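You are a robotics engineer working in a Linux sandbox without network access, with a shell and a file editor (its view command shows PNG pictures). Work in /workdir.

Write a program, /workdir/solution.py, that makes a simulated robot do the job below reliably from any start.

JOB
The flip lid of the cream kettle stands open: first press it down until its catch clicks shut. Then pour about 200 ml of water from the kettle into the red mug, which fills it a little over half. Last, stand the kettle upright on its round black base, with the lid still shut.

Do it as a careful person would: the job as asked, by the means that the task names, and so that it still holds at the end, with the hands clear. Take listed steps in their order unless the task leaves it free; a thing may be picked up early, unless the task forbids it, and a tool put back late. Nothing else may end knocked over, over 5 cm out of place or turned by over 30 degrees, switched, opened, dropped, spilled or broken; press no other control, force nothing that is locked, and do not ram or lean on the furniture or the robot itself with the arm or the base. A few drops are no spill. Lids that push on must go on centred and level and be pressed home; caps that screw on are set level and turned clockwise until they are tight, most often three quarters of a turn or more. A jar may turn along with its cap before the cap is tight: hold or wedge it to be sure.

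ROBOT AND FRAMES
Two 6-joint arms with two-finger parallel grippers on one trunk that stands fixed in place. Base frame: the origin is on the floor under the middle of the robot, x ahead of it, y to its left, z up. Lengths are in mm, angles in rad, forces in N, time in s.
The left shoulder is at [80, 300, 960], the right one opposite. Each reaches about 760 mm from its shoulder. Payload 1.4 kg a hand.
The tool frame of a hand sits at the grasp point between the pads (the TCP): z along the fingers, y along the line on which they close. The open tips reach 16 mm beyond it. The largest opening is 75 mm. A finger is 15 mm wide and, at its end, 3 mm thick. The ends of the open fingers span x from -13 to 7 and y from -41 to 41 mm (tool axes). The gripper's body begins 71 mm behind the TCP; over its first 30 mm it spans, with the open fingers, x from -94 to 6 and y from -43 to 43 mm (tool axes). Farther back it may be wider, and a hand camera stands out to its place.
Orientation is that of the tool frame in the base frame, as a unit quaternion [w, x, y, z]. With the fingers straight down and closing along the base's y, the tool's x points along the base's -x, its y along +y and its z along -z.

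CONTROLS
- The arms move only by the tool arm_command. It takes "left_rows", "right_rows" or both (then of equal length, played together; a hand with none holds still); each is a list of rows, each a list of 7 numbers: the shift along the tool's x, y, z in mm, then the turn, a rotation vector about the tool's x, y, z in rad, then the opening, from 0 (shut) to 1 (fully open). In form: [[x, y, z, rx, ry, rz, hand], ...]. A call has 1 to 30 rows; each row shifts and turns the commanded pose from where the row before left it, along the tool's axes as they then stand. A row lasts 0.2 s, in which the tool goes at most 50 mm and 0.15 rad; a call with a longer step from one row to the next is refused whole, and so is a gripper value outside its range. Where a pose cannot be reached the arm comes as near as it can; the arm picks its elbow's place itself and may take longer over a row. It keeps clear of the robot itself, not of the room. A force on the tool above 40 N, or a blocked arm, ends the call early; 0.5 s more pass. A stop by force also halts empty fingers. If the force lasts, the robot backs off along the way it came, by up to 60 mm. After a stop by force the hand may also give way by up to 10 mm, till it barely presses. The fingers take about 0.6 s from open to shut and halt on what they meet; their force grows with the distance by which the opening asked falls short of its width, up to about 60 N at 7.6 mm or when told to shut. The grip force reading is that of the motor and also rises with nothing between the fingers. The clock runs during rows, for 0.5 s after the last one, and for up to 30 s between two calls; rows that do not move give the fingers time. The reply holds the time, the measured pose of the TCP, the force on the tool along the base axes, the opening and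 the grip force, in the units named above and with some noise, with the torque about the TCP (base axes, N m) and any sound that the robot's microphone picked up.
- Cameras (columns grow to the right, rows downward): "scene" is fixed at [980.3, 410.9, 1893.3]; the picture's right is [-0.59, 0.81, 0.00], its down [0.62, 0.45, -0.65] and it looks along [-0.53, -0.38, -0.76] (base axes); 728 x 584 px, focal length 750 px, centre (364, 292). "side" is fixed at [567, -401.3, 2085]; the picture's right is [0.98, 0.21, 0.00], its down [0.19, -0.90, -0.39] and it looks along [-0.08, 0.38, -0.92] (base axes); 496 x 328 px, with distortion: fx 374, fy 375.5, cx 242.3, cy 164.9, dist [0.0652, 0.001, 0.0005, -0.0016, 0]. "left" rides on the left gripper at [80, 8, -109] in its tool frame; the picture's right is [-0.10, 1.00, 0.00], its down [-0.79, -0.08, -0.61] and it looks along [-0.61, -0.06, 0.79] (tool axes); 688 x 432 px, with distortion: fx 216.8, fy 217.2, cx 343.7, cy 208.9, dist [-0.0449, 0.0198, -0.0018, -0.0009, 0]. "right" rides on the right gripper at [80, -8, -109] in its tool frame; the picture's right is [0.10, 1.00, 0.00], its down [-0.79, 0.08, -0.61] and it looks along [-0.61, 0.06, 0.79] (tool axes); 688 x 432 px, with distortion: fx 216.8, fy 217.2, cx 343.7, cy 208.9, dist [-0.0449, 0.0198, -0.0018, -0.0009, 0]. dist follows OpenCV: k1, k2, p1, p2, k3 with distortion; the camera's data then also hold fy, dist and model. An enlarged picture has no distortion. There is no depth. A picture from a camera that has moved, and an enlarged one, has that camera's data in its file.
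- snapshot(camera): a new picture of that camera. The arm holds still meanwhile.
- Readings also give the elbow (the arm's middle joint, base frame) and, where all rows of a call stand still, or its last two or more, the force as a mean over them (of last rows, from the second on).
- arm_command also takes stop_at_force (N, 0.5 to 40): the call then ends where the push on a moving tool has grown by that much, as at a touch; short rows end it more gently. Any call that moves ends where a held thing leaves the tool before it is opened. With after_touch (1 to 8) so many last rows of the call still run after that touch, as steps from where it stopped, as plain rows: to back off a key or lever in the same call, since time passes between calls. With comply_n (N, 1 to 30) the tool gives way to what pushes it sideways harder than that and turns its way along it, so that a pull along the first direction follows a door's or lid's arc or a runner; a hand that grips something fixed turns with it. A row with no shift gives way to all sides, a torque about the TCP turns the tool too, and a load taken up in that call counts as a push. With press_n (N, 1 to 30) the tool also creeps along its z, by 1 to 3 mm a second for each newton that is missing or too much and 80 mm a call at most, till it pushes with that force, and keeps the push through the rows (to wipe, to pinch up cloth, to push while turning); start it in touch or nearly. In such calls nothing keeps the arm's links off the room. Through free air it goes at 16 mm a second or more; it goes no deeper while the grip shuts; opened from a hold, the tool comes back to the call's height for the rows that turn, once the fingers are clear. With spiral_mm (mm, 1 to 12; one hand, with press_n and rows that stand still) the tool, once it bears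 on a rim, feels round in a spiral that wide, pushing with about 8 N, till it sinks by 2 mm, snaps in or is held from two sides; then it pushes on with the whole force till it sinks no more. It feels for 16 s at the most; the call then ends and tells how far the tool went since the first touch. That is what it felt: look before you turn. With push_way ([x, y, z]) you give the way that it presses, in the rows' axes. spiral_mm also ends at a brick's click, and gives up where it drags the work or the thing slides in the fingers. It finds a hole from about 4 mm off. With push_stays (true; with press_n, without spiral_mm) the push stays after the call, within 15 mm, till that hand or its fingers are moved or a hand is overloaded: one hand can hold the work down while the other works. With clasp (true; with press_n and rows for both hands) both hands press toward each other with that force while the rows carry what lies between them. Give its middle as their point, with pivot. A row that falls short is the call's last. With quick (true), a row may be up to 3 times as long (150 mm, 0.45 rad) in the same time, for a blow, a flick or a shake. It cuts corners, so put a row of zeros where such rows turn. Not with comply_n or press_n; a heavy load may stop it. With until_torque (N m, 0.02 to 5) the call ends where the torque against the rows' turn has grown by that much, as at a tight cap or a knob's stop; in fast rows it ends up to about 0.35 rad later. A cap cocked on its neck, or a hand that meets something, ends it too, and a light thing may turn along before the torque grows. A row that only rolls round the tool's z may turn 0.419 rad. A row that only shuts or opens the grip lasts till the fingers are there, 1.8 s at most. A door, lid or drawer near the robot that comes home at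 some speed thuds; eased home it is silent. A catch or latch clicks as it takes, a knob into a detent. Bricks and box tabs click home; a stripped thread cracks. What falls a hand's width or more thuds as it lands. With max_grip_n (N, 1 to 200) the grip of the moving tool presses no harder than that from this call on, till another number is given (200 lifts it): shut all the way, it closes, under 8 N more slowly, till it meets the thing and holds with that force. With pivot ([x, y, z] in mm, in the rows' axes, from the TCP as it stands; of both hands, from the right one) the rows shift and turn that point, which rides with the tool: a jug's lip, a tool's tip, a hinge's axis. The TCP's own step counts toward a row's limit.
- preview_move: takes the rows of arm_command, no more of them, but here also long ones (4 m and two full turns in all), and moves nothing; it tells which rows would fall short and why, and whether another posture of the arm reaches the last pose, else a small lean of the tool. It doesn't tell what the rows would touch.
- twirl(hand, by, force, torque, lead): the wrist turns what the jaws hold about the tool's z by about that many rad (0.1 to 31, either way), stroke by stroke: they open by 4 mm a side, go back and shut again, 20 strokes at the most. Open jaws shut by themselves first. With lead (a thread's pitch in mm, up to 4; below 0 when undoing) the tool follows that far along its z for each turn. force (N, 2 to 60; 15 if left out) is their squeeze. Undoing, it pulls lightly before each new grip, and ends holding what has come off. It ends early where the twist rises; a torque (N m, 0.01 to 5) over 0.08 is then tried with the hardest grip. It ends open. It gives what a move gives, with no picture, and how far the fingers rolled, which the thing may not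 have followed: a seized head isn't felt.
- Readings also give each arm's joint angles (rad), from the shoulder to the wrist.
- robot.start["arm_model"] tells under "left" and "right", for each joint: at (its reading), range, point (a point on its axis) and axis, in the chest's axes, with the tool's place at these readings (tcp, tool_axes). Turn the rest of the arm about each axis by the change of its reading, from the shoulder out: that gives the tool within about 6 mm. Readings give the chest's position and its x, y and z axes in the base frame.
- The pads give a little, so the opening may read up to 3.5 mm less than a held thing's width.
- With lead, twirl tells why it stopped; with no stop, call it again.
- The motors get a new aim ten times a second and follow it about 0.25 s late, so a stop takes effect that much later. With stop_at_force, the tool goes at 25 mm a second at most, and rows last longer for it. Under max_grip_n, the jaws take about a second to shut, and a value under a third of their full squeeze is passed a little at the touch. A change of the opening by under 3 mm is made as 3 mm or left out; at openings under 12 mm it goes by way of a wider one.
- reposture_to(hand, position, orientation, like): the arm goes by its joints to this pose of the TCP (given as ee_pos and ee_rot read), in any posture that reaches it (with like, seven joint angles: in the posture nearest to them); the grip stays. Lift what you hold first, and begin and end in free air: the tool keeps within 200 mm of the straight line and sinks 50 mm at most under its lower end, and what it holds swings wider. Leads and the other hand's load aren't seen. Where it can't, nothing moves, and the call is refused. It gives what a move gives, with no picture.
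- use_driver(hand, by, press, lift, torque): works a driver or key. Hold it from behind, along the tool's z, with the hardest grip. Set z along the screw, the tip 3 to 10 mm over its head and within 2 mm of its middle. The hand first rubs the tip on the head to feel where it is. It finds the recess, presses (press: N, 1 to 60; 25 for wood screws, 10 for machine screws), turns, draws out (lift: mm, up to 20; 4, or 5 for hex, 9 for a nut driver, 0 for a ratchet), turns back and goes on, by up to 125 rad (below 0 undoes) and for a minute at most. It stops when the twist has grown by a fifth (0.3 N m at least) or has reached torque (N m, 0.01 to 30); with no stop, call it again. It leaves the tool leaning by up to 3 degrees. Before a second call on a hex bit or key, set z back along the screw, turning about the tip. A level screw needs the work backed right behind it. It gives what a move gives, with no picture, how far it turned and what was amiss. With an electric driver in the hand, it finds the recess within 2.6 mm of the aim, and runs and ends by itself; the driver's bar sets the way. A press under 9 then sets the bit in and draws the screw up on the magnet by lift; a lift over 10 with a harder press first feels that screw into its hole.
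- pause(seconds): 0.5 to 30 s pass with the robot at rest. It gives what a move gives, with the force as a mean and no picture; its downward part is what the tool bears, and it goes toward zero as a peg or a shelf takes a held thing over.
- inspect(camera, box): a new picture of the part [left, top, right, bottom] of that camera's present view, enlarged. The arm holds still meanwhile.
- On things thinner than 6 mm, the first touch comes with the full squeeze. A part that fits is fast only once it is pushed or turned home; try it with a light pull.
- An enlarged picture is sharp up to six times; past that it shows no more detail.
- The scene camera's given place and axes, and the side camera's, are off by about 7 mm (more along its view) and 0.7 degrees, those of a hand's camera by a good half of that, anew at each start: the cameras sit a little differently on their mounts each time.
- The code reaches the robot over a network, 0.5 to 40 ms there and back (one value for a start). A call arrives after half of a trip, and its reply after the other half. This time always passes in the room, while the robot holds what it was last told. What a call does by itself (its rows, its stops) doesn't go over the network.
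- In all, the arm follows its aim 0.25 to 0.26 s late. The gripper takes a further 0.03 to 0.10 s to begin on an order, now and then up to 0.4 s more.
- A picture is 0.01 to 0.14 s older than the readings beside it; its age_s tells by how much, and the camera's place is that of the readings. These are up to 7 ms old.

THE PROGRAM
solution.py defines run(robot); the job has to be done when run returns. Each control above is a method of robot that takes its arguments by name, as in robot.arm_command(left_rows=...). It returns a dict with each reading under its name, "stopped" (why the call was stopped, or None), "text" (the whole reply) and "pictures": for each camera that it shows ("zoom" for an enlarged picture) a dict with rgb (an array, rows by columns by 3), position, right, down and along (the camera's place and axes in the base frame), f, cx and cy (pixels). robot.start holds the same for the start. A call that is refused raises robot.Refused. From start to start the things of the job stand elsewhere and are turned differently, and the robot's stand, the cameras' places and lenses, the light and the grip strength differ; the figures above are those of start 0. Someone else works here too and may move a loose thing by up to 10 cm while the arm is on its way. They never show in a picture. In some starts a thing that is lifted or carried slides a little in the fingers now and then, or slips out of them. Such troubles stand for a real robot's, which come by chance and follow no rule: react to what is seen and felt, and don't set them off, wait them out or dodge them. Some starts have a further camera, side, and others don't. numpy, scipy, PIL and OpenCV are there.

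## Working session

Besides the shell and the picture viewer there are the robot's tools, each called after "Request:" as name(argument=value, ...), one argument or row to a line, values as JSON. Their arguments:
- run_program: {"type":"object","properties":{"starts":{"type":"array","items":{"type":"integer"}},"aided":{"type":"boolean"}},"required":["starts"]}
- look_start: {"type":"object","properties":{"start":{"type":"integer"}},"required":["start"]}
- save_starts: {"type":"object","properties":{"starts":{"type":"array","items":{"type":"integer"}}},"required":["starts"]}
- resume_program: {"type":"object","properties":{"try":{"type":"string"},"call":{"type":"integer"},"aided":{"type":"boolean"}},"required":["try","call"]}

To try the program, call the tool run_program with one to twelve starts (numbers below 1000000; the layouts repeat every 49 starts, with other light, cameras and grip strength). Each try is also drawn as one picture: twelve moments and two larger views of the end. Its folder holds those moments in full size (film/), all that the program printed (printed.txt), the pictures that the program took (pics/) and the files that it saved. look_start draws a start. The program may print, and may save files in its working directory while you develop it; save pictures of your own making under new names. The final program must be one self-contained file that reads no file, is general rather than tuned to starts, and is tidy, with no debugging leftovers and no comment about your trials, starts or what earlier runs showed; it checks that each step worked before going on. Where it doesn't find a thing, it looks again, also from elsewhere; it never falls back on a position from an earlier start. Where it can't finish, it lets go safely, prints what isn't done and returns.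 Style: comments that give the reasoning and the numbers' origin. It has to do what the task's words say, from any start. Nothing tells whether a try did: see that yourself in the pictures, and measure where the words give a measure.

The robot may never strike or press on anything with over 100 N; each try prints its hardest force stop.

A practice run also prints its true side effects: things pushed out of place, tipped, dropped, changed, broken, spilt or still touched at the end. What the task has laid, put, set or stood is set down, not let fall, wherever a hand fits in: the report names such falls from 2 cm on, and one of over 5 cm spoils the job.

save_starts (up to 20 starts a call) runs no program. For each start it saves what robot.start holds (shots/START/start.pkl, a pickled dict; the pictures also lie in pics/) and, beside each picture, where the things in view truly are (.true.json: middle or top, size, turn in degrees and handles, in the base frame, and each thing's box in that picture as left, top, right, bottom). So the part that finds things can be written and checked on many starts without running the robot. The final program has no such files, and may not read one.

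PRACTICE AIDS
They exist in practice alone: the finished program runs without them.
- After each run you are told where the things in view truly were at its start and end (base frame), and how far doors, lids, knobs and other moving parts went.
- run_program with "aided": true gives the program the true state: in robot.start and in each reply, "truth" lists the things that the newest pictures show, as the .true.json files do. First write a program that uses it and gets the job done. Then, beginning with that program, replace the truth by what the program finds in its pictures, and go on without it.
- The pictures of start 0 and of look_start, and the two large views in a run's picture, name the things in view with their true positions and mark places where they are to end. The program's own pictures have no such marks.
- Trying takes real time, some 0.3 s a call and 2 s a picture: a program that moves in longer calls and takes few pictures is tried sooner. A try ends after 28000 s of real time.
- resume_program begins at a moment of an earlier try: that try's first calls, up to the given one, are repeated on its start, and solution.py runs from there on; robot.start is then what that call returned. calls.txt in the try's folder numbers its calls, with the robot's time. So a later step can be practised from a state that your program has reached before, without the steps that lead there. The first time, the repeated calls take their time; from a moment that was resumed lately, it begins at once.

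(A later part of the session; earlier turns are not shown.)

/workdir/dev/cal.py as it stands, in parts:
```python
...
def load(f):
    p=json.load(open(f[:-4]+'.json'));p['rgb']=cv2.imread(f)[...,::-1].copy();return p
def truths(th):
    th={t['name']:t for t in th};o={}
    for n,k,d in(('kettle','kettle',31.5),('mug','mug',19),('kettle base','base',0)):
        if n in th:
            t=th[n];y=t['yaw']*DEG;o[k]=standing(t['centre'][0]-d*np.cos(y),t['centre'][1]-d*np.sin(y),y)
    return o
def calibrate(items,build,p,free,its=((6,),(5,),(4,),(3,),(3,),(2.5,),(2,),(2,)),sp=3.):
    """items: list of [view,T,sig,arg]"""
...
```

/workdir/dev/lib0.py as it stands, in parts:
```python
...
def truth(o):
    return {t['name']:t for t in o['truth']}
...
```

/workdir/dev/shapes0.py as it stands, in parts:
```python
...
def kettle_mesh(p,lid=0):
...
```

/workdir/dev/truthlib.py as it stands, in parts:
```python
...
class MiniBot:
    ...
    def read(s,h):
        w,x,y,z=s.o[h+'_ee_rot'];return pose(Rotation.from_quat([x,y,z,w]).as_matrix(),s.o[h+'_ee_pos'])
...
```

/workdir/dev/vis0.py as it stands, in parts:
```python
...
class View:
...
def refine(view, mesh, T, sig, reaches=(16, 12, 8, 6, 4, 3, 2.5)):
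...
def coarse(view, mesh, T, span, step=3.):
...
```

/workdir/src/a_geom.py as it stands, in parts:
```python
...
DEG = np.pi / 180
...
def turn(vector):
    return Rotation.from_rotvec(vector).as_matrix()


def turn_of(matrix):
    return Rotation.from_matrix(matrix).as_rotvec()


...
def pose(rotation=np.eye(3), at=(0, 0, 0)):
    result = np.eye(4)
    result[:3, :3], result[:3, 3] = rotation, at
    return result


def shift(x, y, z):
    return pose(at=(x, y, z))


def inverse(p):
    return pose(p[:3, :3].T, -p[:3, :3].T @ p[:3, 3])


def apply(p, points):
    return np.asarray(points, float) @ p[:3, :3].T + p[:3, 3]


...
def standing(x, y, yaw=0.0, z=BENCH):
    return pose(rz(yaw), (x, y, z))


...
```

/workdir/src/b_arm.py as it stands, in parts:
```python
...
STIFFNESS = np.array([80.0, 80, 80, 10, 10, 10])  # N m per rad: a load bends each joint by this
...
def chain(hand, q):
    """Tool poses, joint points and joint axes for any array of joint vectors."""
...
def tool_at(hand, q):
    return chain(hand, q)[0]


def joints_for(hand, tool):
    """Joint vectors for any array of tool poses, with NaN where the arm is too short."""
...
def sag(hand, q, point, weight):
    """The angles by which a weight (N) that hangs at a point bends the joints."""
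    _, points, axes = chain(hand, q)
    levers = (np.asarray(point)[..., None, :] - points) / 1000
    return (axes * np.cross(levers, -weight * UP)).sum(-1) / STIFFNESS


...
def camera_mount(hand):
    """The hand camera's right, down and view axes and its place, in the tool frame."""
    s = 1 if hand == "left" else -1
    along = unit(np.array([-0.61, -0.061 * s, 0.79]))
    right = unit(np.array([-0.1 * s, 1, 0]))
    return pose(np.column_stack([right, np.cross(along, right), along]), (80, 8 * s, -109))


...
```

Request:
run_program(
  starts=[7,16,28,33],
  aided=true,
)

```text
start 7: the program ran to its end; ended at 66 s after 40 calls; force stops 0; side effects: none; picture: runs/020_start7/film.png
truly, at the start (base frame, mm): kettle lid middle [481.0, -59.0, 1186.0], turned to 81.8 degrees (shut 0.0, open 82.0); kettle middle [502.0, -63.0, 1028.0], turned 169.0 degrees; mug middle [503.0, -257.0, 977.0], turned 168.0 degrees; kettle base middle [569.0, 153.0, 941.0], turned 82.0 degrees; kettle switch middle [497.0, 36.0, 952.0], turned to 0.0 degrees (shut 0.0, open 14.0); cordless drill pack right latch middle [525.0, 571.0, 1000.0], turned to -0.0 degrees (shut 0.0, open 8.0); assembly bench third drawer middle [506.0, 200.0, 762.0], slid to 0.0 (shut 0.0, open 379.0); battery pack middle [492.0, 594.0, 966.0], turned 138.0 degrees; bench sponge middle [600.0, -450.0, 945.0]; assembly bench fourth drawer middle [506.0, -400.0, 762.0], slid to 0.0 (shut 0.0, open 379.0); cartridge fuse middle [660.0, -410.0, 941.0], turned -106.0 degrees
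truly, at the end (base frame, mm): kettle lid middle [481.0, -59.0, 1186.0], turned to 81.8 degrees (shut 0.0, open 82.0); kettle middle [502.0, -63.0, 1028.0], turned 169.0 degrees; mug middle [503.0, -257.0, 977.0], turned 168.0 degrees; kettle base middle [569.0, 153.0, 941.0], turned 82.0 degrees
truly, parts that move: kettle lid turns from 0 (shut) to 82 (open) degrees: 81.8 at the start, 81.8 to 81.8 on the way, 81.8 at the end; kettle switch turns from 0 (shut) to 14 (open) degrees: 0 at the start, 0 to 0 on the way, 0 at the end; cordless drill pack right latch turns from 0 (shut) to 8 (open) degrees: -0 at the start, -0 to -0 on the way, -0 at the end; assembly bench third drawer slides from 0 (shut) to 379 (open) mm: 0 at the start, 0 to 0 on the way, 0 at the end; assembly bench fourth drawer slides from 0 (shut) to 379 (open) mm: 0 at the start, 0 to 0 on the way, 0 at the end; fuse tester test button slides from 0 (shut) to 5 (open) mm: -0 at the start, -0 to -0 on the way, -0 at the end; flange jig front bolt turns from 0 (shut) to 720 (open) degrees: 0 at the start, 0 to 0 on the way, 0 at the end
left 117
right 79

start 16: the program ran to its end; ended at 59 s after 40 calls; force stops 0; side effects: none; picture: runs/020_start16/film.png
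truly, at the start (base frame, mm): kettle lid middle [543.0, 2.0, 1186.0], turned to 81.8 degrees (shut 0.0, open 82.0); kettle middle [546.0, -20.0, 1028.0], turned 97.0 degrees; mug middle [422.0, -266.0, 977.0], turned -48.0 degrees; kettle base middle [509.0, 269.0, 941.0], turned -61.0 degrees; assembly bench third drawer middle [556.0, 250.0, 762.0], slid to 0.0 (shut 0.0, open 379.0); cordless drill pack right latch middle [575.0, 621.0, 1000.0], turned to -0.0 degrees (shut 0.0, open 8.0); battery pack middle [542.0, 644.0, 966.0], turned 138.0 degrees; bench sponge middle [650.0, -400.0, 945.0]; assembly bench fourth drawer middle [556.0, -350.0, 762.0], slid to 0.0 (shut 0.0, open 379.0); kettle switch middle [640.0, 15.0, 952.0], turned to 0.0 degrees (shut 0.0, open 14.0)
truly, at the end (base frame, mm): kettle lid middle [543.0, 2.0, 1186.0], turned to 81.8 degrees (shut 0.0, open 82.0); kettle middle [546.0, -20.0, 1028.0], turned 97.0 degrees; mug middle [422.0, -266.0, 977.0], turned -48.0 degrees; kettle base middle [509.0, 269.0, 941.0], turned -61.0 degrees
truly, parts that move: kettle lid turns from 0 (shut) to 82 (open) degrees: 81.8 at the start, 81.8 to 81.8 on the way, 81.8 at the end; assembly bench third drawer slides from 0 (shut) to 379 (open) mm: 0 at the start, 0 to 0 on the way, 0 at the end; cordless drill pack right latch turns from 0 (shut) to 8 (open) degrees: -0 at the start, -0 to -0 on the way, -0 at the end; assembly bench fourth drawer slides from 0 (shut) to 379 (open) mm: 0 at the start, 0 to 0 on the way, 0 at the end; kettle switch turns from 0 (shut) to 14 (open) degrees: 0 at the start, 0 to 0 on the way, 0 at the end; fuse tester test button slides from 0 (shut) to 5 (open) mm: -0 at the start, -0 to -0 on the way, -0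 at the end; flange jig front bolt turns from 0 (shut) to 720 (open) degrees: 0 at the start, 0 to 0 on the way, 0 at the end; flange jig left bolt turns from 0 (shut) to 720 (open) degrees: 0 at the start, 0 to 0 on the way, 0 at the end
left 113
right 74

start 28: the program ran to its end; ended at 78 s after 41 calls; force stops 0; side effects: none; picture: runs/020_start28/film.png
truly, at the start (base frame, mm): kettle lid middle [577.0, -74.0, 1186.0], turned to 81.8 degrees (shut 0.0, open 82.0); kettle middle [556.0, -70.0, 1028.0], turned -13.0 degrees; mug middle [606.0, -309.0, 977.0], turned -154.0 degrees; kettle base middle [535.0, 197.0, 941.0], turned 152.0 degrees; battery pack middle [542.0, 594.0, 966.0], turned 138.0 degrees; assembly bench third drawer middle [556.0, 200.0, 762.0], slid to 0.0 (shut 0.0, open 379.0); cordless drill pack right latch middle [575.0, 571.0, 1000.0], turned to -0.0 degrees (shut 0.0, open 8.0); bench sponge middle [650.0, -450.0, 945.0]; assembly bench fourth drawer middle [556.0, -400.0, 762.0], slid to 0.0 (shut 0.0, open 379.0); kettle switch middle [558.0, -169.0, 952.0], turned to 0.0 degrees (shut 0.0, open 14.0)
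truly, at the end (base frame, mm): kettle lid middle [577.0, -74.0, 1186.0], turned to 81.8 degrees (shut 0.0, open 82.0); kettle middle [556.0, -70.0, 1028.0], turned -13.0 degrees; mug middle [606.0, -309.0, 977.0], turned -154.0 degrees; kettle base middle [535.0, 197.0, 941.0], turned 152.0 degrees; kettle switch middle [558.0, -169.0, 952.0], turned to 0.0 degrees (shut 0.0, open 14.0)
truly, parts that move: kettle lid turns from 0 (shut) to 82 (open) degrees: 81.8 at the start, 81.8 to 81.8 on the way, 81.8 at the end; assembly bench third drawer slides from 0 (shut) to 379 (open) mm: 0 at the start, 0 to 0 on the way, 0 at the end; cordless drill pack right latch turns from 0 (shut) to 8 (open) degrees: -0 at the start, -0 to -0 on the way, -0 at the end; assembly bench fourth drawer slides from 0 (shut) to 379 (open) mm: 0 at the start, 0 to 0 on the way, 0 at the end; kettle switch turns from 0 (shut) to 14 (open) degrees: 0 at the start, 0 to 0 on the way, 0 at the end; impact driver spindle turns from 0 (shut) to 360 (open) degrees: -0 at the start, -0 to -0 on the way, -0 at the end; fuse tester test button slides from 0 (shut) to 5 (open) mm: -0 at the start, -0 to -0 on the way, -0 at the end
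left 123
right 95

start 33: the program ran to its end; ended at 77 s after 40 calls; force stops 0; side effects: none; picture: runs/020_start33/film.png
truly, at the start (base frame, mm): kettle lid middle [558.0, -83.0, 1186.0], turned to 81.8 degrees (shut 0.0, open 82.0); kettle middle [559.0, -61.0, 1028.0], turned -93.0 degrees; mug middle [472.0, -257.0, 977.0], turned 45.0 degrees; kettle base middle [512.0, 200.0, 941.0], turned 45.0 degrees; assembly bench third drawer middle [556.0, 200.0, 762.0], slid to 0.0 (shut 0.0, open 379.0); battery pack middle [542.0, 594.0, 966.0], turned 138.0 degrees; cordless drill pack right latch middle [575.0, 571.0, 1000.0], turned to -0.0 degrees (shut 0.0, open 8.0); kettle switch middle [461.0, -80.0, 952.0], turned to 0.0 degrees (shut 0.0, open 14.0); bench sponge middle [650.0, -450.0, 945.0]; assembly bench fourth drawer middle [556.0, -400.0, 762.0], slid to 0.0 (shut 0.0, open 379.0)
truly, at the end (base frame, mm): kettle lid middle [558.0, -83.0, 1186.0], turned to 81.8 degrees (shut 0.0, open 82.0); kettle middle [559.0, -61.0, 1028.0], turned -93.0 degrees; mug middle [472.0, -257.0, 977.0], turned 45.0 degrees; kettle base middle [512.0, 200.0, 941.0], turned 45.0 degrees; kettle switch middle [461.0, -80.0, 952.0], turned to 0.0 degrees (shut 0.0, open 14.0)
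truly, parts that move: kettle lid turns from 0 (shut) to 82 (open) degrees: 81.8 at the start, 81.8 to 81.8 on the way, 81.8 at the end; assembly bench third drawer slides from 0 (shut) to 379 (open) mm: 0 at the start, 0 to 0 on the way, 0 at the end; cordless drill pack right latch turns from 0 (shut) to 8 (open) degrees: -0 at the start, -0 to -0 on the way, -0 at the end; kettle switch turns from 0 (shut) to 14 (open) degrees: 0 at the start, 0 to 0 on the way, 0 at the end; assembly bench fourth drawer slides from 0 (shut) to 379 (open) mm: 0 at the start, 0 to 0 on the way, 0 at the end; impact driver spindle turns from 0 (shut) to 360 (open) degrees: -0 at the start, -0 to -0 on the way, -0 at the end; fuse tester test button slides from 0 (shut) to 5 (open) mm: -0 at the start, -0 to -0 on the way, -0 at the end
left 113
right 96
```

```bash
cd /workdir && cat > t.py <<'EOF'
exec(open('dev/cal.py').read());exec(open('src/b_arm.py').read())
import pickle
p=json.load(open('dev/p2.json'));m=kettle_mesh(p,81.8*DEG);D=[]
for s in (7,16,28,33):
    L=pickle.load(open(f'runs/020_start{s}/log.pkl','rb'))
    fs=[f for f in sorted(glob.glob(f'runs/020_start{s}/pics/*.png')) if '/000_' not in f]
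    for l,f in zip(L,fs):
        v=View(load(f));sig=np.array([25,25,25,.06,.06,.06])
        T,r=refine(v,m,coarse(v,m,l['K'],54),sig,(16,12,10,8,6,4,3,3))
        good=((r['w']>.3)&(abs(r['off'])<1.2)).sum()/r['seen'].sum()
        R=tool_at(l['h'],l['q']);true=l['K']@inverse(T)@R
        D.append(dict(l,s=s,f=f,T=T,good=good,true=true))
        if s in(7,16): print(s,l['h'][0],'%.2f'%good,(l['q']/DEG).round(),(true[:3,3]-R[:3,3]).round(),((joints_for(l['h'],true)-l['q'])/DEG).round(1))
pickle.dump(D,open('dev/views.pkl','wb'));print(np.sort([d['good'] for d in D]).round(2))
EOF
python t.py
```

```text
7 l 0.73 [  5. -13.  95.  21. -59.  71.] [-11.   0.   7.] [ 0.5 -2.4  1.7 -2.2 -0.8 -3.4]
7 l 0.54 [ -10.  -23.  117.   22.  -46. -100.] [-10.   7.   2.] [ 1.2 -3.6  3.4 -2.3 -0.8 -1.5]
7 l 0.82 [-46. -14.  97.  15.   8. -91.] [-8.  2.  8.] [-1.4 -1.6  1.  -0.9  1.9 -1.3]
7 l 0.59 [ -9. -24. 116.  62. -45.  78.] [-6.  0.  4.] [ 0.2 -2.5  1.4 -0.7 -0.7 -1.4]
7 l 0.66 [-41. -29. 106.  43.  -1. -69.] [-5. -1.  7.] [-2.  -1.2  0.  -0.3  2.7 -2.5]
7 l 0.68 [-28. -28. 113.  40. -10. -74.] [-5. -1.  6.] [-1.7 -1.9  0.7 -0.5  2.4 -2.6]
7 l 0.70 [-10.  11.  41.  71. -40.  96.] [-10.   2.   7.] [ 0.3 -3.2  3.7 -2.5 -1.  -2.2]
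7 l 0.69 [-27. -24. 101.  51.  -6. -64.] [-4. -1.  5.] [-1.5 -2.   1.2 -1.1  2.2 -2.9]
7 l 0.62 [  0. -18. 110.  30. -53. -70.] [-6.  0.  4.] [-0.1 -2.9  2.3 -1.9  1.2 -2.7]
7 r 0.64 [-22. -28. 133.  14.  34.  -2.] [-4.  1. -3.] [-2.1  1.6 -1.2  2.7  4.3  1.3]
7 r 0.70 [-14. -34. 112.  12.  64.  98.] [-15.  -5.  -1.] [-3.3 -1.3  0.2  3.2  5.4  2.4]
7 r 0.58 [-20. -17. 104.  70.  66.  65.] [-6. -5. 13.] [-2.3  0.9 -2.   6.1  3.4 -0.7]
7 r 0.68 [ 42.  -1.  52.  61. -20. -98.] [ -3. -12. -10.] [-3.9 -3.2  3.9 -0.   6.8  1. ]
7 r 0.81 [ 35.   2.  52.  68.  -7. -73.] [ -5. -12. -12.] [-3.6 -3.1  4.7 -0.4  5.9  0.8]
7 r 0.55 [-40. -21. 114.  55.  74. -81.] [-1. -5.  1.] [-2.5  4.  -2.7  6.9  4.1 -3.6]
7 r 0.58 [-29. -21. 122.  71.  63.  11.] [-6. -0. 13.] [-2.5 -0.7 -0.4  4.2  2.7  1.5]
7 r 0.70 [ -7. -30. 102.  72.  22.  49.] [-10.   4.   1.] [-1.8 -1.5  1.1  1.8  3.1  2.7]
7 r 0.76 [ -6. -27. 124.   3.  60.  63.] [-13.  -6.  -0.] [-2.3 -1.1  0.1  4.   4.   1.7]
16 l 0.51 [ 10.  -0.  75.  58. -42.  26.] [  0.   8. -10.] [ 1.9  0.2  1.9 -0.3 -2.5  2.5]
16 l 0.59 [ -7. -24. 116.  63. -46.  79.] [-3.  4. -6.] [ 1.6 -0.7  1.9  0.4 -1.2  3.5]
16 l 0.68 [ -8. -14.  81.  73. -32.  79.] [-4.  5. -6.] [ 1.7 -1.4  2.6  0.2 -1.9  3.6]
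16 l 0.71 [-10.  11.  41.  71. -40.  96.] [-2.  7. -4.] [ 1.7 -0.1  0.2  1.7 -2.   2.8]
16 l 0.66 [-20. -27. 109.  14.  -9.  85.] [ -2.   6. -11.] [ 1.7 -1.6  3.1 -0.7 -2.2  2.2]
16 l 0.57 [-27. -25. 102.  51.  -7. -64.] [ -9.   6. -13.] [-1.  -2.1  2.9  0.4  2.2  1.7]
16 l 0.59 [  0. -18. 111.  29. -53. -70.] [ -3.   6. -11.] [ 1.2 -0.4  1.9  0.2 -0.9  2.9]
16 l 0.42 [ 14. -21. 131.  25. -65. -26.] [-9.  3. -9.] [ 1.2 -2.6  3.7 -1.4 -0.2  0.4]
16 l 0.63 [-20. -23.  97.  34. -32. -57.] [ -4.   2. -12.] [-1.  -1.6  2.1  0.8  2.5  2.2]
16 r 0.52 [-19. -18. 103.  69.  64.  66.] [-31. -20.  -6.] [ -9.4  -0.4   2.6  14.8   6.9 -23.6]
16 r 0.62 [ -21.   -8.  111.   38.   74. -101.] [-14. -17.  14.] [ -4.4  -0.5  -3.   10.8   2.9 -10.5]
16 r 0.67 [ 35.   3.  50.  68.  -6. -73.] [-22. -24.  14.] [-3.5 -9.8 10.  -5.3  5.2 -1.6]
16 r 0.69 [ 1. 11. 67. 62.  8. -8.] [-15. -11.   4.] [-3.  -6.9  9.1 -5.5  3.9 -1.5]
16 r 0.65 [ 8.  5. 59. 58. 44. 59.] [-24. -14.  10.] [-2.5 -5.2  4.2 -0.4  3.3 -2.4]
16 r 0.61 [ -7. -30. 101.  71.  22.  50.] [-14. -10.  10.] [-6.5 -2.8 -0.1  2.1  5.8 -7. ]
16 r 0.64 [ -6. -27. 124.   3.  61.  64.] [-24. -12.   3.] [-4.4 -4.9  2.7  0.4  5.5 -1.7]
16 r 0.65 [ 33. -22. 111.  22.  -1. -86.] [-21. -15.  10.] [-1.1 -7.6  6.  -3.1  2.  -0.5]
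16 r 0.54 [ 52. -31. 119.  40. -30.  91.] [-18.  -9.  13.] [ 0.1 -4.9  0.3  2.   2.9 -2.5]
[0.42 0.47 0.49 0.5  0.51 0.52 0.53 0.53 0.53 0.54 0.54 0.55 0.56 0.56 0.56 0.57 0.57 0.58 0.58 0.58 0.59 0.59 0.59 0.59 0.6  0.61 0.62 0.62 0.62 0.62 0.62 0.62 0.63 0.63 0.63 0.63 0.64 0.64 0.64
 0.65 0.65 0.65 0.66 0.66 0.66 0.66 0.66 0.67 0.68 0.68 0.68 0.68 0.69 0.69 0.69 0.7  0.7  0.7  0.7  0.71 0.71 0.71 0.72 0.73 0.73 0.73 0.73 0.75 0.76 0.79 0.81 0.82]
```

```bash
cd /workdir && cat > t.py <<'EOF'
exec(open('dev/cal.py').read());exec(open('src/b_arm.py').read())
import pickle
from scipy.optimize import least_squares
D=pickle.load(open('dev/views.pkl','rb'));groups=sorted({(d['s'],d['h']) for d in D})
def grav(h,q):
    T,p,a=chain(h,q)
    t=sag(h,q,apply(T,[-40,0,-100]),6)*STIFFNESS
    t[:4]+=(sag(h,q,p[4],4)*STIFFNESS)[:4];t[:3]+=(sag(h,q,p[3],5)*STIFFNESS)[:3];t[:2]+=(sag(h,q,p[2],8)*STIFFNESS)[:2]
    return t
for d in D:
    d['g']=grav(d['h'],d['q']);d['Kc']=inverse(tool_at(d['h'],d['q'])@camera_mount(d['h']))@d['T']@shift(0,0,130)
def res(x,mode):
    out=[];pr=[]
    for gi,g in enumerate(groups):
        o=x[gi*15:gi*15+15];pr+=[o[:6]/3,o[6:9]/4,o[9:12]/.4,o[12:]/[.5,.5,.3]]
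        ds=[d for d in D if (d['s'],d['h'])==g];c=x[-18:]
        q=np.array([d['q']+DEG*(o[:6]+(mode>0)*c[:6]*d['g']+(mode>1)*c[6:12]*np.tanh(d['g']/[1,.3,.3,.05,.05,.02])+(mode>2)*c[12:]*np.sign(d['qc']-d['q'])) for d in ds])
        C=tool_at(g[1],q)@camera_mount(g[1])@pose(turn(o[9:12]*DEG),o[6:9])
        for d,cam in zip(ds,C):
            P=inverse(cam)@d['K']@standing(o[12],o[13],o[14]*DEG,130);out.append(np.r_[P[:3,3]-d['Kc'][:3,3],turn_of(P[:3,:3]@d['Kc'][:3,:3].T)/DEG])
    return np.array(out),np.concatenate(pr+[x[-18:]/3])
for mode in (0,1,2,3):
    f=lambda x:(lambda r,p:np.r_[(r/[2,2,2,.5,.5,.5]).ravel(),p])(*res(x,mode))
    x=least_squares(f,np.zeros(15*len(groups)+18),loss='soft_l1',max_nfev=8).x
    print(mode,np.sqrt((res(x,mode)[0]**2).mean(0)),x[-18:])
    if mode in(0,2):
        for gi,g in enumerate(groups): print('  ',g,x[gi*15:gi*15+12].round(1))
print(np.mean([d['g'] for d in D],0),np.std([d['g'] for d in D],0))
EOF
time python t.py
```

```text
0 [2.5  3.09 3.52 0.65 0.92 0.58] [0. 0. 0. 0. 0. 0. 0. 0. 0. 0. 0. 0. 0. 0. 0. 0. 0. 0.]
   (7, 'left') [-0.1 -1.4  0.5 -0.7 -0.1 -1.6  0.1  0.1 -0.3 -0.7  0.2  0. ]
   (7, 'right') [-1.7 -0.2  0.6  1.5  3.5  2.8  0.5 -1.4 -2.9 -0.1 -0.3 -0.2]
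   (16, 'left') [ 0.9 -0.7  1.5  0.9 -0.7  2.6  0.7 -0.5 -0.6 -0.6  0.3  0.2]
   (16, 'right') [-1.4 -4.6  1.9 -0.3  1.7 -1.  -1.   1.6 -5.7  0.5 -0.2  0. ]
   (28, 'left') [ 0.8 -2.7  1.7 -1.3 -1.3  0.6 -1.2  0.8 -1.2 -0.1 -0.2  0.2]
   (28, 'right') [-1.2 -1.   2.2  0.6  1.6 -4.3 -0.1 -0.1  1.3  0.4  0.5 -0. ]
   (33, 'left') [ 0.8 -1.   0.5  0.7 -2.   4.   0.6  0.4 -2.1  0.3 -0.1  0. ]
   (33, 'right') [-0.2 -0.3  0.2  1.  -0.1 -2.5 -0.6 -1.8  0.8  0.1  0.2  0.1]
1 [2.5  2.59 3.74 0.66 1.   0.57] [-0.    0.02  0.21  0.22  0.73  0.18  0.    0.    0.    0.    0.    0.    0.    0.    0.    0.    0.    0.  ]
2 [2.68 2.88 4.16 0.67 1.   0.61] [-0.    0.05  0.22  0.33 -0.19  0.    0.   -1.49 -0.06  0.28  0.16  0.16  0.    0.    0.    0.    0.    0.  ]
   (7, 'left') [-0.2 -0.1 -0.5 -1.1 -0.1 -1.3 -0.1 -0.1  0.1 -0.6  0.3 -0.3]
   (7, 'right') [-1.9  0.6 -0.4  1.4  3.4  2.2  0.4 -0.  -0.7  0.2 -0.3  0.5]
   (16, 'left') [ 0.7  0.5  0.8  0.2 -0.4  1.8  0.3 -0.1 -0.2 -0.5  0.   0.7]
   (16, 'right') [-0.6 -2.4 -0.4  0.1  1.1 -0.6 -0.3  0.4 -1.1  0.1 -0.2 -0.1]
   (28, 'left') [ 0.6 -1.2 -0.1 -1.  -1.   0.4 -0.2  0.1 -0.4 -0.1 -0.3  0.2]
   (28, 'right') [-0.7  0.6  0.7  0.3  0.8 -2.5 -0.1 -0.2  0.2  0.7  1.1 -0.8]
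   (33, 'left') [ 0.5 -0.1 -0.   0.1 -1.6  2.7  0.3  0.  -0.5  0.4 -0.5  0.9]
   (33, 'right') [-0.2  0.8 -0.2  0.1 -0.2 -1.9 -0.3 -0.5  0.3  0.3  0.3 -0.4]
3 [2.99 2.12 3.39 0.66 0.94 0.6 ] [ 0.    0.08  0.24  0.05 -0.   -0.01  0.   -1.73  0.31  0.25  0.3   0.08  0.04  0.02  0.01  0.05  0.01 -0.08]
[0.   2.61 4.15 0.78 0.01 0.  ] [0.   1.15 0.43 0.21 0.16 0.02]
real	0m21.713s
user	0m24.614s
sys	0m0.060s
```

```bash
cd /workdir && sed -i "s/x=least_squares(f,np.zeros(15\*len(groups)+18),loss='soft_l1',max_nfev=8).x/x=least_squares(f,np.zeros(15*len(groups)+18),method='lm',max_nfev=500).x;x=least_squares(f,x,loss='soft_l1',max_nfev=5).x/; s/if mode in(0,2)/if mode in(3,)/" t.py && echo "print(res(x,3)[0][27:36].round(1))" >> t.py && time python t.py
```

```text
0 [1.89 2.37 1.99 0.6  0.89 0.61] [0. 0. 0. 0. 0. 0. 0. 0. 0. 0. 0. 0. 0. 0. 0. 0. 0. 0.]
1 [1.86 2.22 1.93 0.61 0.88 0.61] [0.   0.02 0.11 0.02 1.13 2.99 0.   0.   0.   0.   0.   0.   0.   0.   0.   0.   0.   0.  ]
2 [1.85 2.17 1.92 0.6  0.84 0.64] [-0.    0.03  0.11  0.03  0.28 -0.02 -0.   -1.45  0.69  0.2   0.25  0.2   0.    0.    0.    0.    0.    0.  ]
3 [1.84 2.17 1.93 0.6  0.85 0.61] [-0.    0.04  0.12  0.03  0.18 -0.01 -0.   -1.46  0.65  0.2   0.27  0.14  0.06  0.01  0.02  0.03  0.08 -0.06]
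   (7, 'left') [ 0.  -0.3 -0.3 -1.  -0.4 -1.6 -0.2 -0.2  0.6 -0.7  0.2  0.1]
   (7, 'right') [-2.   1.  -0.9  1.9  3.5  2.8  1.  -3.6 -4.3 -0.2 -0.2 -0.1]
   (16, 'left') [ 1.   0.5  0.3  0.9 -1.   2.6  1.1 -2.4  0.1 -0.6  0.2  0.2]
   (16, 'right') [ -0.6  -0.9   0.6  -2.5   1.7  -0.6  -1.7   7.2 -16.9   0.2  -0.2  -0.1]
   (28, 'left') [ 0.7 -1.4  1.3 -2.5 -1.7  0.6 -4.2  3.8 -2.2 -0.1  0.   0.1]
   (28, 'right') [-1.7 -0.9  1.4  1.   2.1 -4.9  0.9  0.5  8.7  0.7  0.2  0.1]
   (33, 'left') [ 0.8  0.4 -0.6  0.5 -2.2  4.   0.7  0.5 -2.7  0.3 -0.1 -0. ]
   (33, 'right') [-0.4  0.6 -0.9  1.3  0.1 -2.5 -0.5 -3.7  3.   0.   0.2  0.1]
[0.   2.61 4.15 0.78 0.01 0.  ] [0.   1.15 0.43 0.21 0.16 0.02]
[[-5.1  1.8 -6.4  1.2  2.7  0.3]
 [-0.2  1.  -1.7  1.  -0.3  0.3]
 [ 2.5  1.2 -2.6 -1.1 -1.6 -0.6]
 [-3.  -8.9  2.  -1.1 -0.2  1. ]
 [-2.2 -2.9 -0.8 -0.2 -0.   0. ]
 [-0.9  0.4  0.5  0.1  1.3 -0.5]
 [ 4.2  0.7  1.3 -0.4  0.1  0.2]
 [ 0.5  1.8  1.   0.4 -1.4 -1. ]
 [ 4.5 -1.5  0.8  1.2  1.5 -1.5]]
real	0m30.145s
user	0m31.993s
sys	0m0.052s
```

```bash
cd /workdir
cat > t.py <<'EOF'
exec(open('dev/cal.py').read())
import pickle
p=json.load(open('dev/p2.json'));items=[]
for s in (3,5,21,30,15,31):
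  tr=truths(json.load(open(f'runs/005_start{s}/truth.json')))
  for n in (1,4):
    v=View(load(f'runs/005_start{s}/pics/00{n}_zoom.png'));sig=np.array([10,10,10,.01,.01,.02])
    T,r=refine(v,kettle_mesh(p,82*DEG),tr['kettle'],sig*2,(24,20,16,12,8,6,4,3))
    items.append([v,T,sig,(81.8*DEG,),tr['kettle']])
K=standing(598,-54,-72.6*DEG)
for f,K in [('019_start3/pics/%s_zoom'%n,K) for n in ('040','041','048','055','062')]+[('013_start17/pics/010_right',standing(461,-2,-78.4*DEG)),('013_start17/pics/013_right',standing(471,0,-70.1*DEG))]:
    v=View(load(f'runs/{f}.png'));sig=np.array([15,15,15,.05,.05,.05]);m=kettle_mesh(p,0)
    T,r=refine(v,m,coarse(v,m,K,30),sig,(12,10,8,6,4,3))
    items+=[[v,T,sig,(0,),K]]*2
for d in pickle.load(open('dev/views.pkl','rb'))[::2]: items.append([View(load(d['f'])),d['T'],np.array([15,15,15,.05,.05,.05]),(81.8*DEG,),d['K']])
free='rf0 r0 rf zf r2 r3 r4 r5 r6 zb sp spw spz spd bx bx0 br bw hz0 hz0b hz1 hz1b hc hc2 hx0 hx1 l0 l1 la lw lx lr lz0 lz1 ld lc lu lur kr kz0 kz1 ks kx sa s0 s1 sw sz st hl hr'.split()
p,res=calibrate(items,kettle_mesh,p,free,its=((4,),(3,),(3,),(2.5,),(2.5,),(2,),(2,),(2,)))
print({k:p[k] for k in free});json.dump(p,open('dev/p3.json','w'))
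# reliability by kind of edge
from collections import defaultdict
S=defaultdict(list)
for it,r in zip(items,res):
    m=kettle_mesh(p,*it[3]);c=m[0].mean(1)[r['face']];pt=m[1][r['face']]
    for ci,pi,w,o,sn in zip(c,pt,r['w'],r['off'],r['seen']):
        if sn: S[(int(pi),'handle' if ci[0]>80 and ci[2]<195 and abs(ci[1])<20 else 'foot' if ci[2]<22 else 'top' if ci[2]>185 else 'mid')].append((w>.3 and abs(o)<1,o if w>.3 else np.nan))
for k,v in sorted(S.items()): v=np.array(v);print(k,len(v),v[:,0].mean().round(2),np.nanmedian(v[:,1]).round(2))
EOF
time python t.py | tail -14 | cut -c1-1200
```

```text
 0.59 0.53 0.62 0.58 0.64 0.68 0.71 0.74 0.68 0.52 0.47 0.39 0.5  0.55 0.61 0.56 0.73 0.65 0.72 0.58 0.45 0.55 0.48]
[0.8  0.54 0.72 0.63 0.66 0.65 0.67 0.64 0.71 0.56 0.77 0.64 0.62 0.63 0.69 0.69 0.69 0.68 0.64 0.64 0.68 0.62 0.55 0.54 0.57 0.57 0.68 0.64 0.64 0.66 0.58 0.65 0.6  0.5  0.63 0.55 0.64 0.64 0.57
 0.59 0.55 0.59 0.58 0.66 0.68 0.72 0.75 0.7  0.55 0.47 0.39 0.5  0.58 0.6  0.57 0.72 0.67 0.72 0.57 0.44 0.61 0.52]
[0.78 0.57 0.73 0.59 0.62 0.65 0.69 0.64 0.7  0.56 0.79 0.65 0.59 0.6  0.7  0.7  0.67 0.7  0.66 0.63 0.62 0.63 0.55 0.56 0.54 0.55 0.68 0.64 0.62 0.63 0.58 0.63 0.61 0.52 0.62 0.56 0.65 0.64 0.57
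 0.6  0.56 0.64 0.58 0.63 0.7  0.74 0.73 0.7  0.54 0.47 0.35 0.51 0.59 0.59 0.57 0.73 0.64 0.75 0.6  0.44 0.6  0.51]
{'rf0': 73.9, 'r0': 78.4, 'rf': 74.9, 'zf': 17.79, 'r2': 73.96, 'r3': 67.9, 'r4': 62.63, 'r5': 58.89, 'r6': 54.04, 'zb': 193.36, 'sp': 18.03, 'spw': 17.5, 'spz': 157.7, 'spd': 0.3, 'bx': 122.8, 'bx0': 125.84, 'br': 10.58, 'bw': 10.6, 'hz0': 37.11, 'hz0b': 50.66, 'hz1': 179.0, 'hz1b': 183.05, 'hc': 88.11, 'hc2': 150.85, 'hx0': 124.06, 'hx1': 113.23, 'l0': 36.59, 'l1': 146.05, 'la': -102.49, 'lw': 9.8, 'lx': -1.04, 'lr': 57.47, 'lz0': 198.27, 'lz1': 201.05, 'ld': 201.35, 'lc': -42.53, 'lu': 193.3, 'lur': 52.86, 'kr': 11.67, 'kz0': 218.39, 'kz1': 225.96, 'ks': 5.06, 'kx': -14.08, 'sa': -60.17, 's0': 105.92, 's1': 124.91, 'sw': 12.32, 'sz': 23.37, 'st': 2.14, 'hl': 13.34, 'hr': 2.18}
(1, 'foot') 1507 0.62 -0.13
(1, 'handle') 3569 0.72 -0.05
(1, 'mid') 1996 0.68 0.04
(1, 'top') 4561 0.7 0.01
(2, 'mid') 560 0.66 -0.12
(2, 'top') 1916 0.59 -0.08
(3, 'mid') 5915 0.85 -0.04
(3, 'top') 1042 0.7 -0.04
real	0m8.709s
user	0m13.383s
sys	0m0.299s
```

```bash
cd /workdir && ls && ls src dev && wc -l src/* dev/*.py
```

```text
dev
mont.py
pics
runs
shots
solution.py
src
start0
summ.py
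t.py
v
dev:
cal.py
e1.py
e10.py
e11.py
e2.py
e3.py
e4.py
e5.py
e6.py
e7.py
e8.py
e9.py
layouts.py
lib0.py
p1.json
p2.json
p3.json
shapes0.py
truthlib.py
views.pkl
vis0.py

src:
a_geom.py
b_arm.py
e_room.py
   76 src/a_geom.py
  108 src/b_arm.py
   31 src/e_room.py
   31 dev/cal.py
   21 dev/e1.py
   33 dev/e10.py
   24 dev/e11.py
    7 dev/e2.py
   29 dev/e3.py
   22 dev/e4.py
   14 dev/e5.py
   19 dev/e6.py
   22 dev/e7.py
   31 dev/e8.py
   35 dev/e9.py
   12 dev/layouts.py
  155 dev/lib0.py
   55 dev/shapes0.py
   35 dev/truthlib.py
   97 dev/vis0.py
  857 total
```

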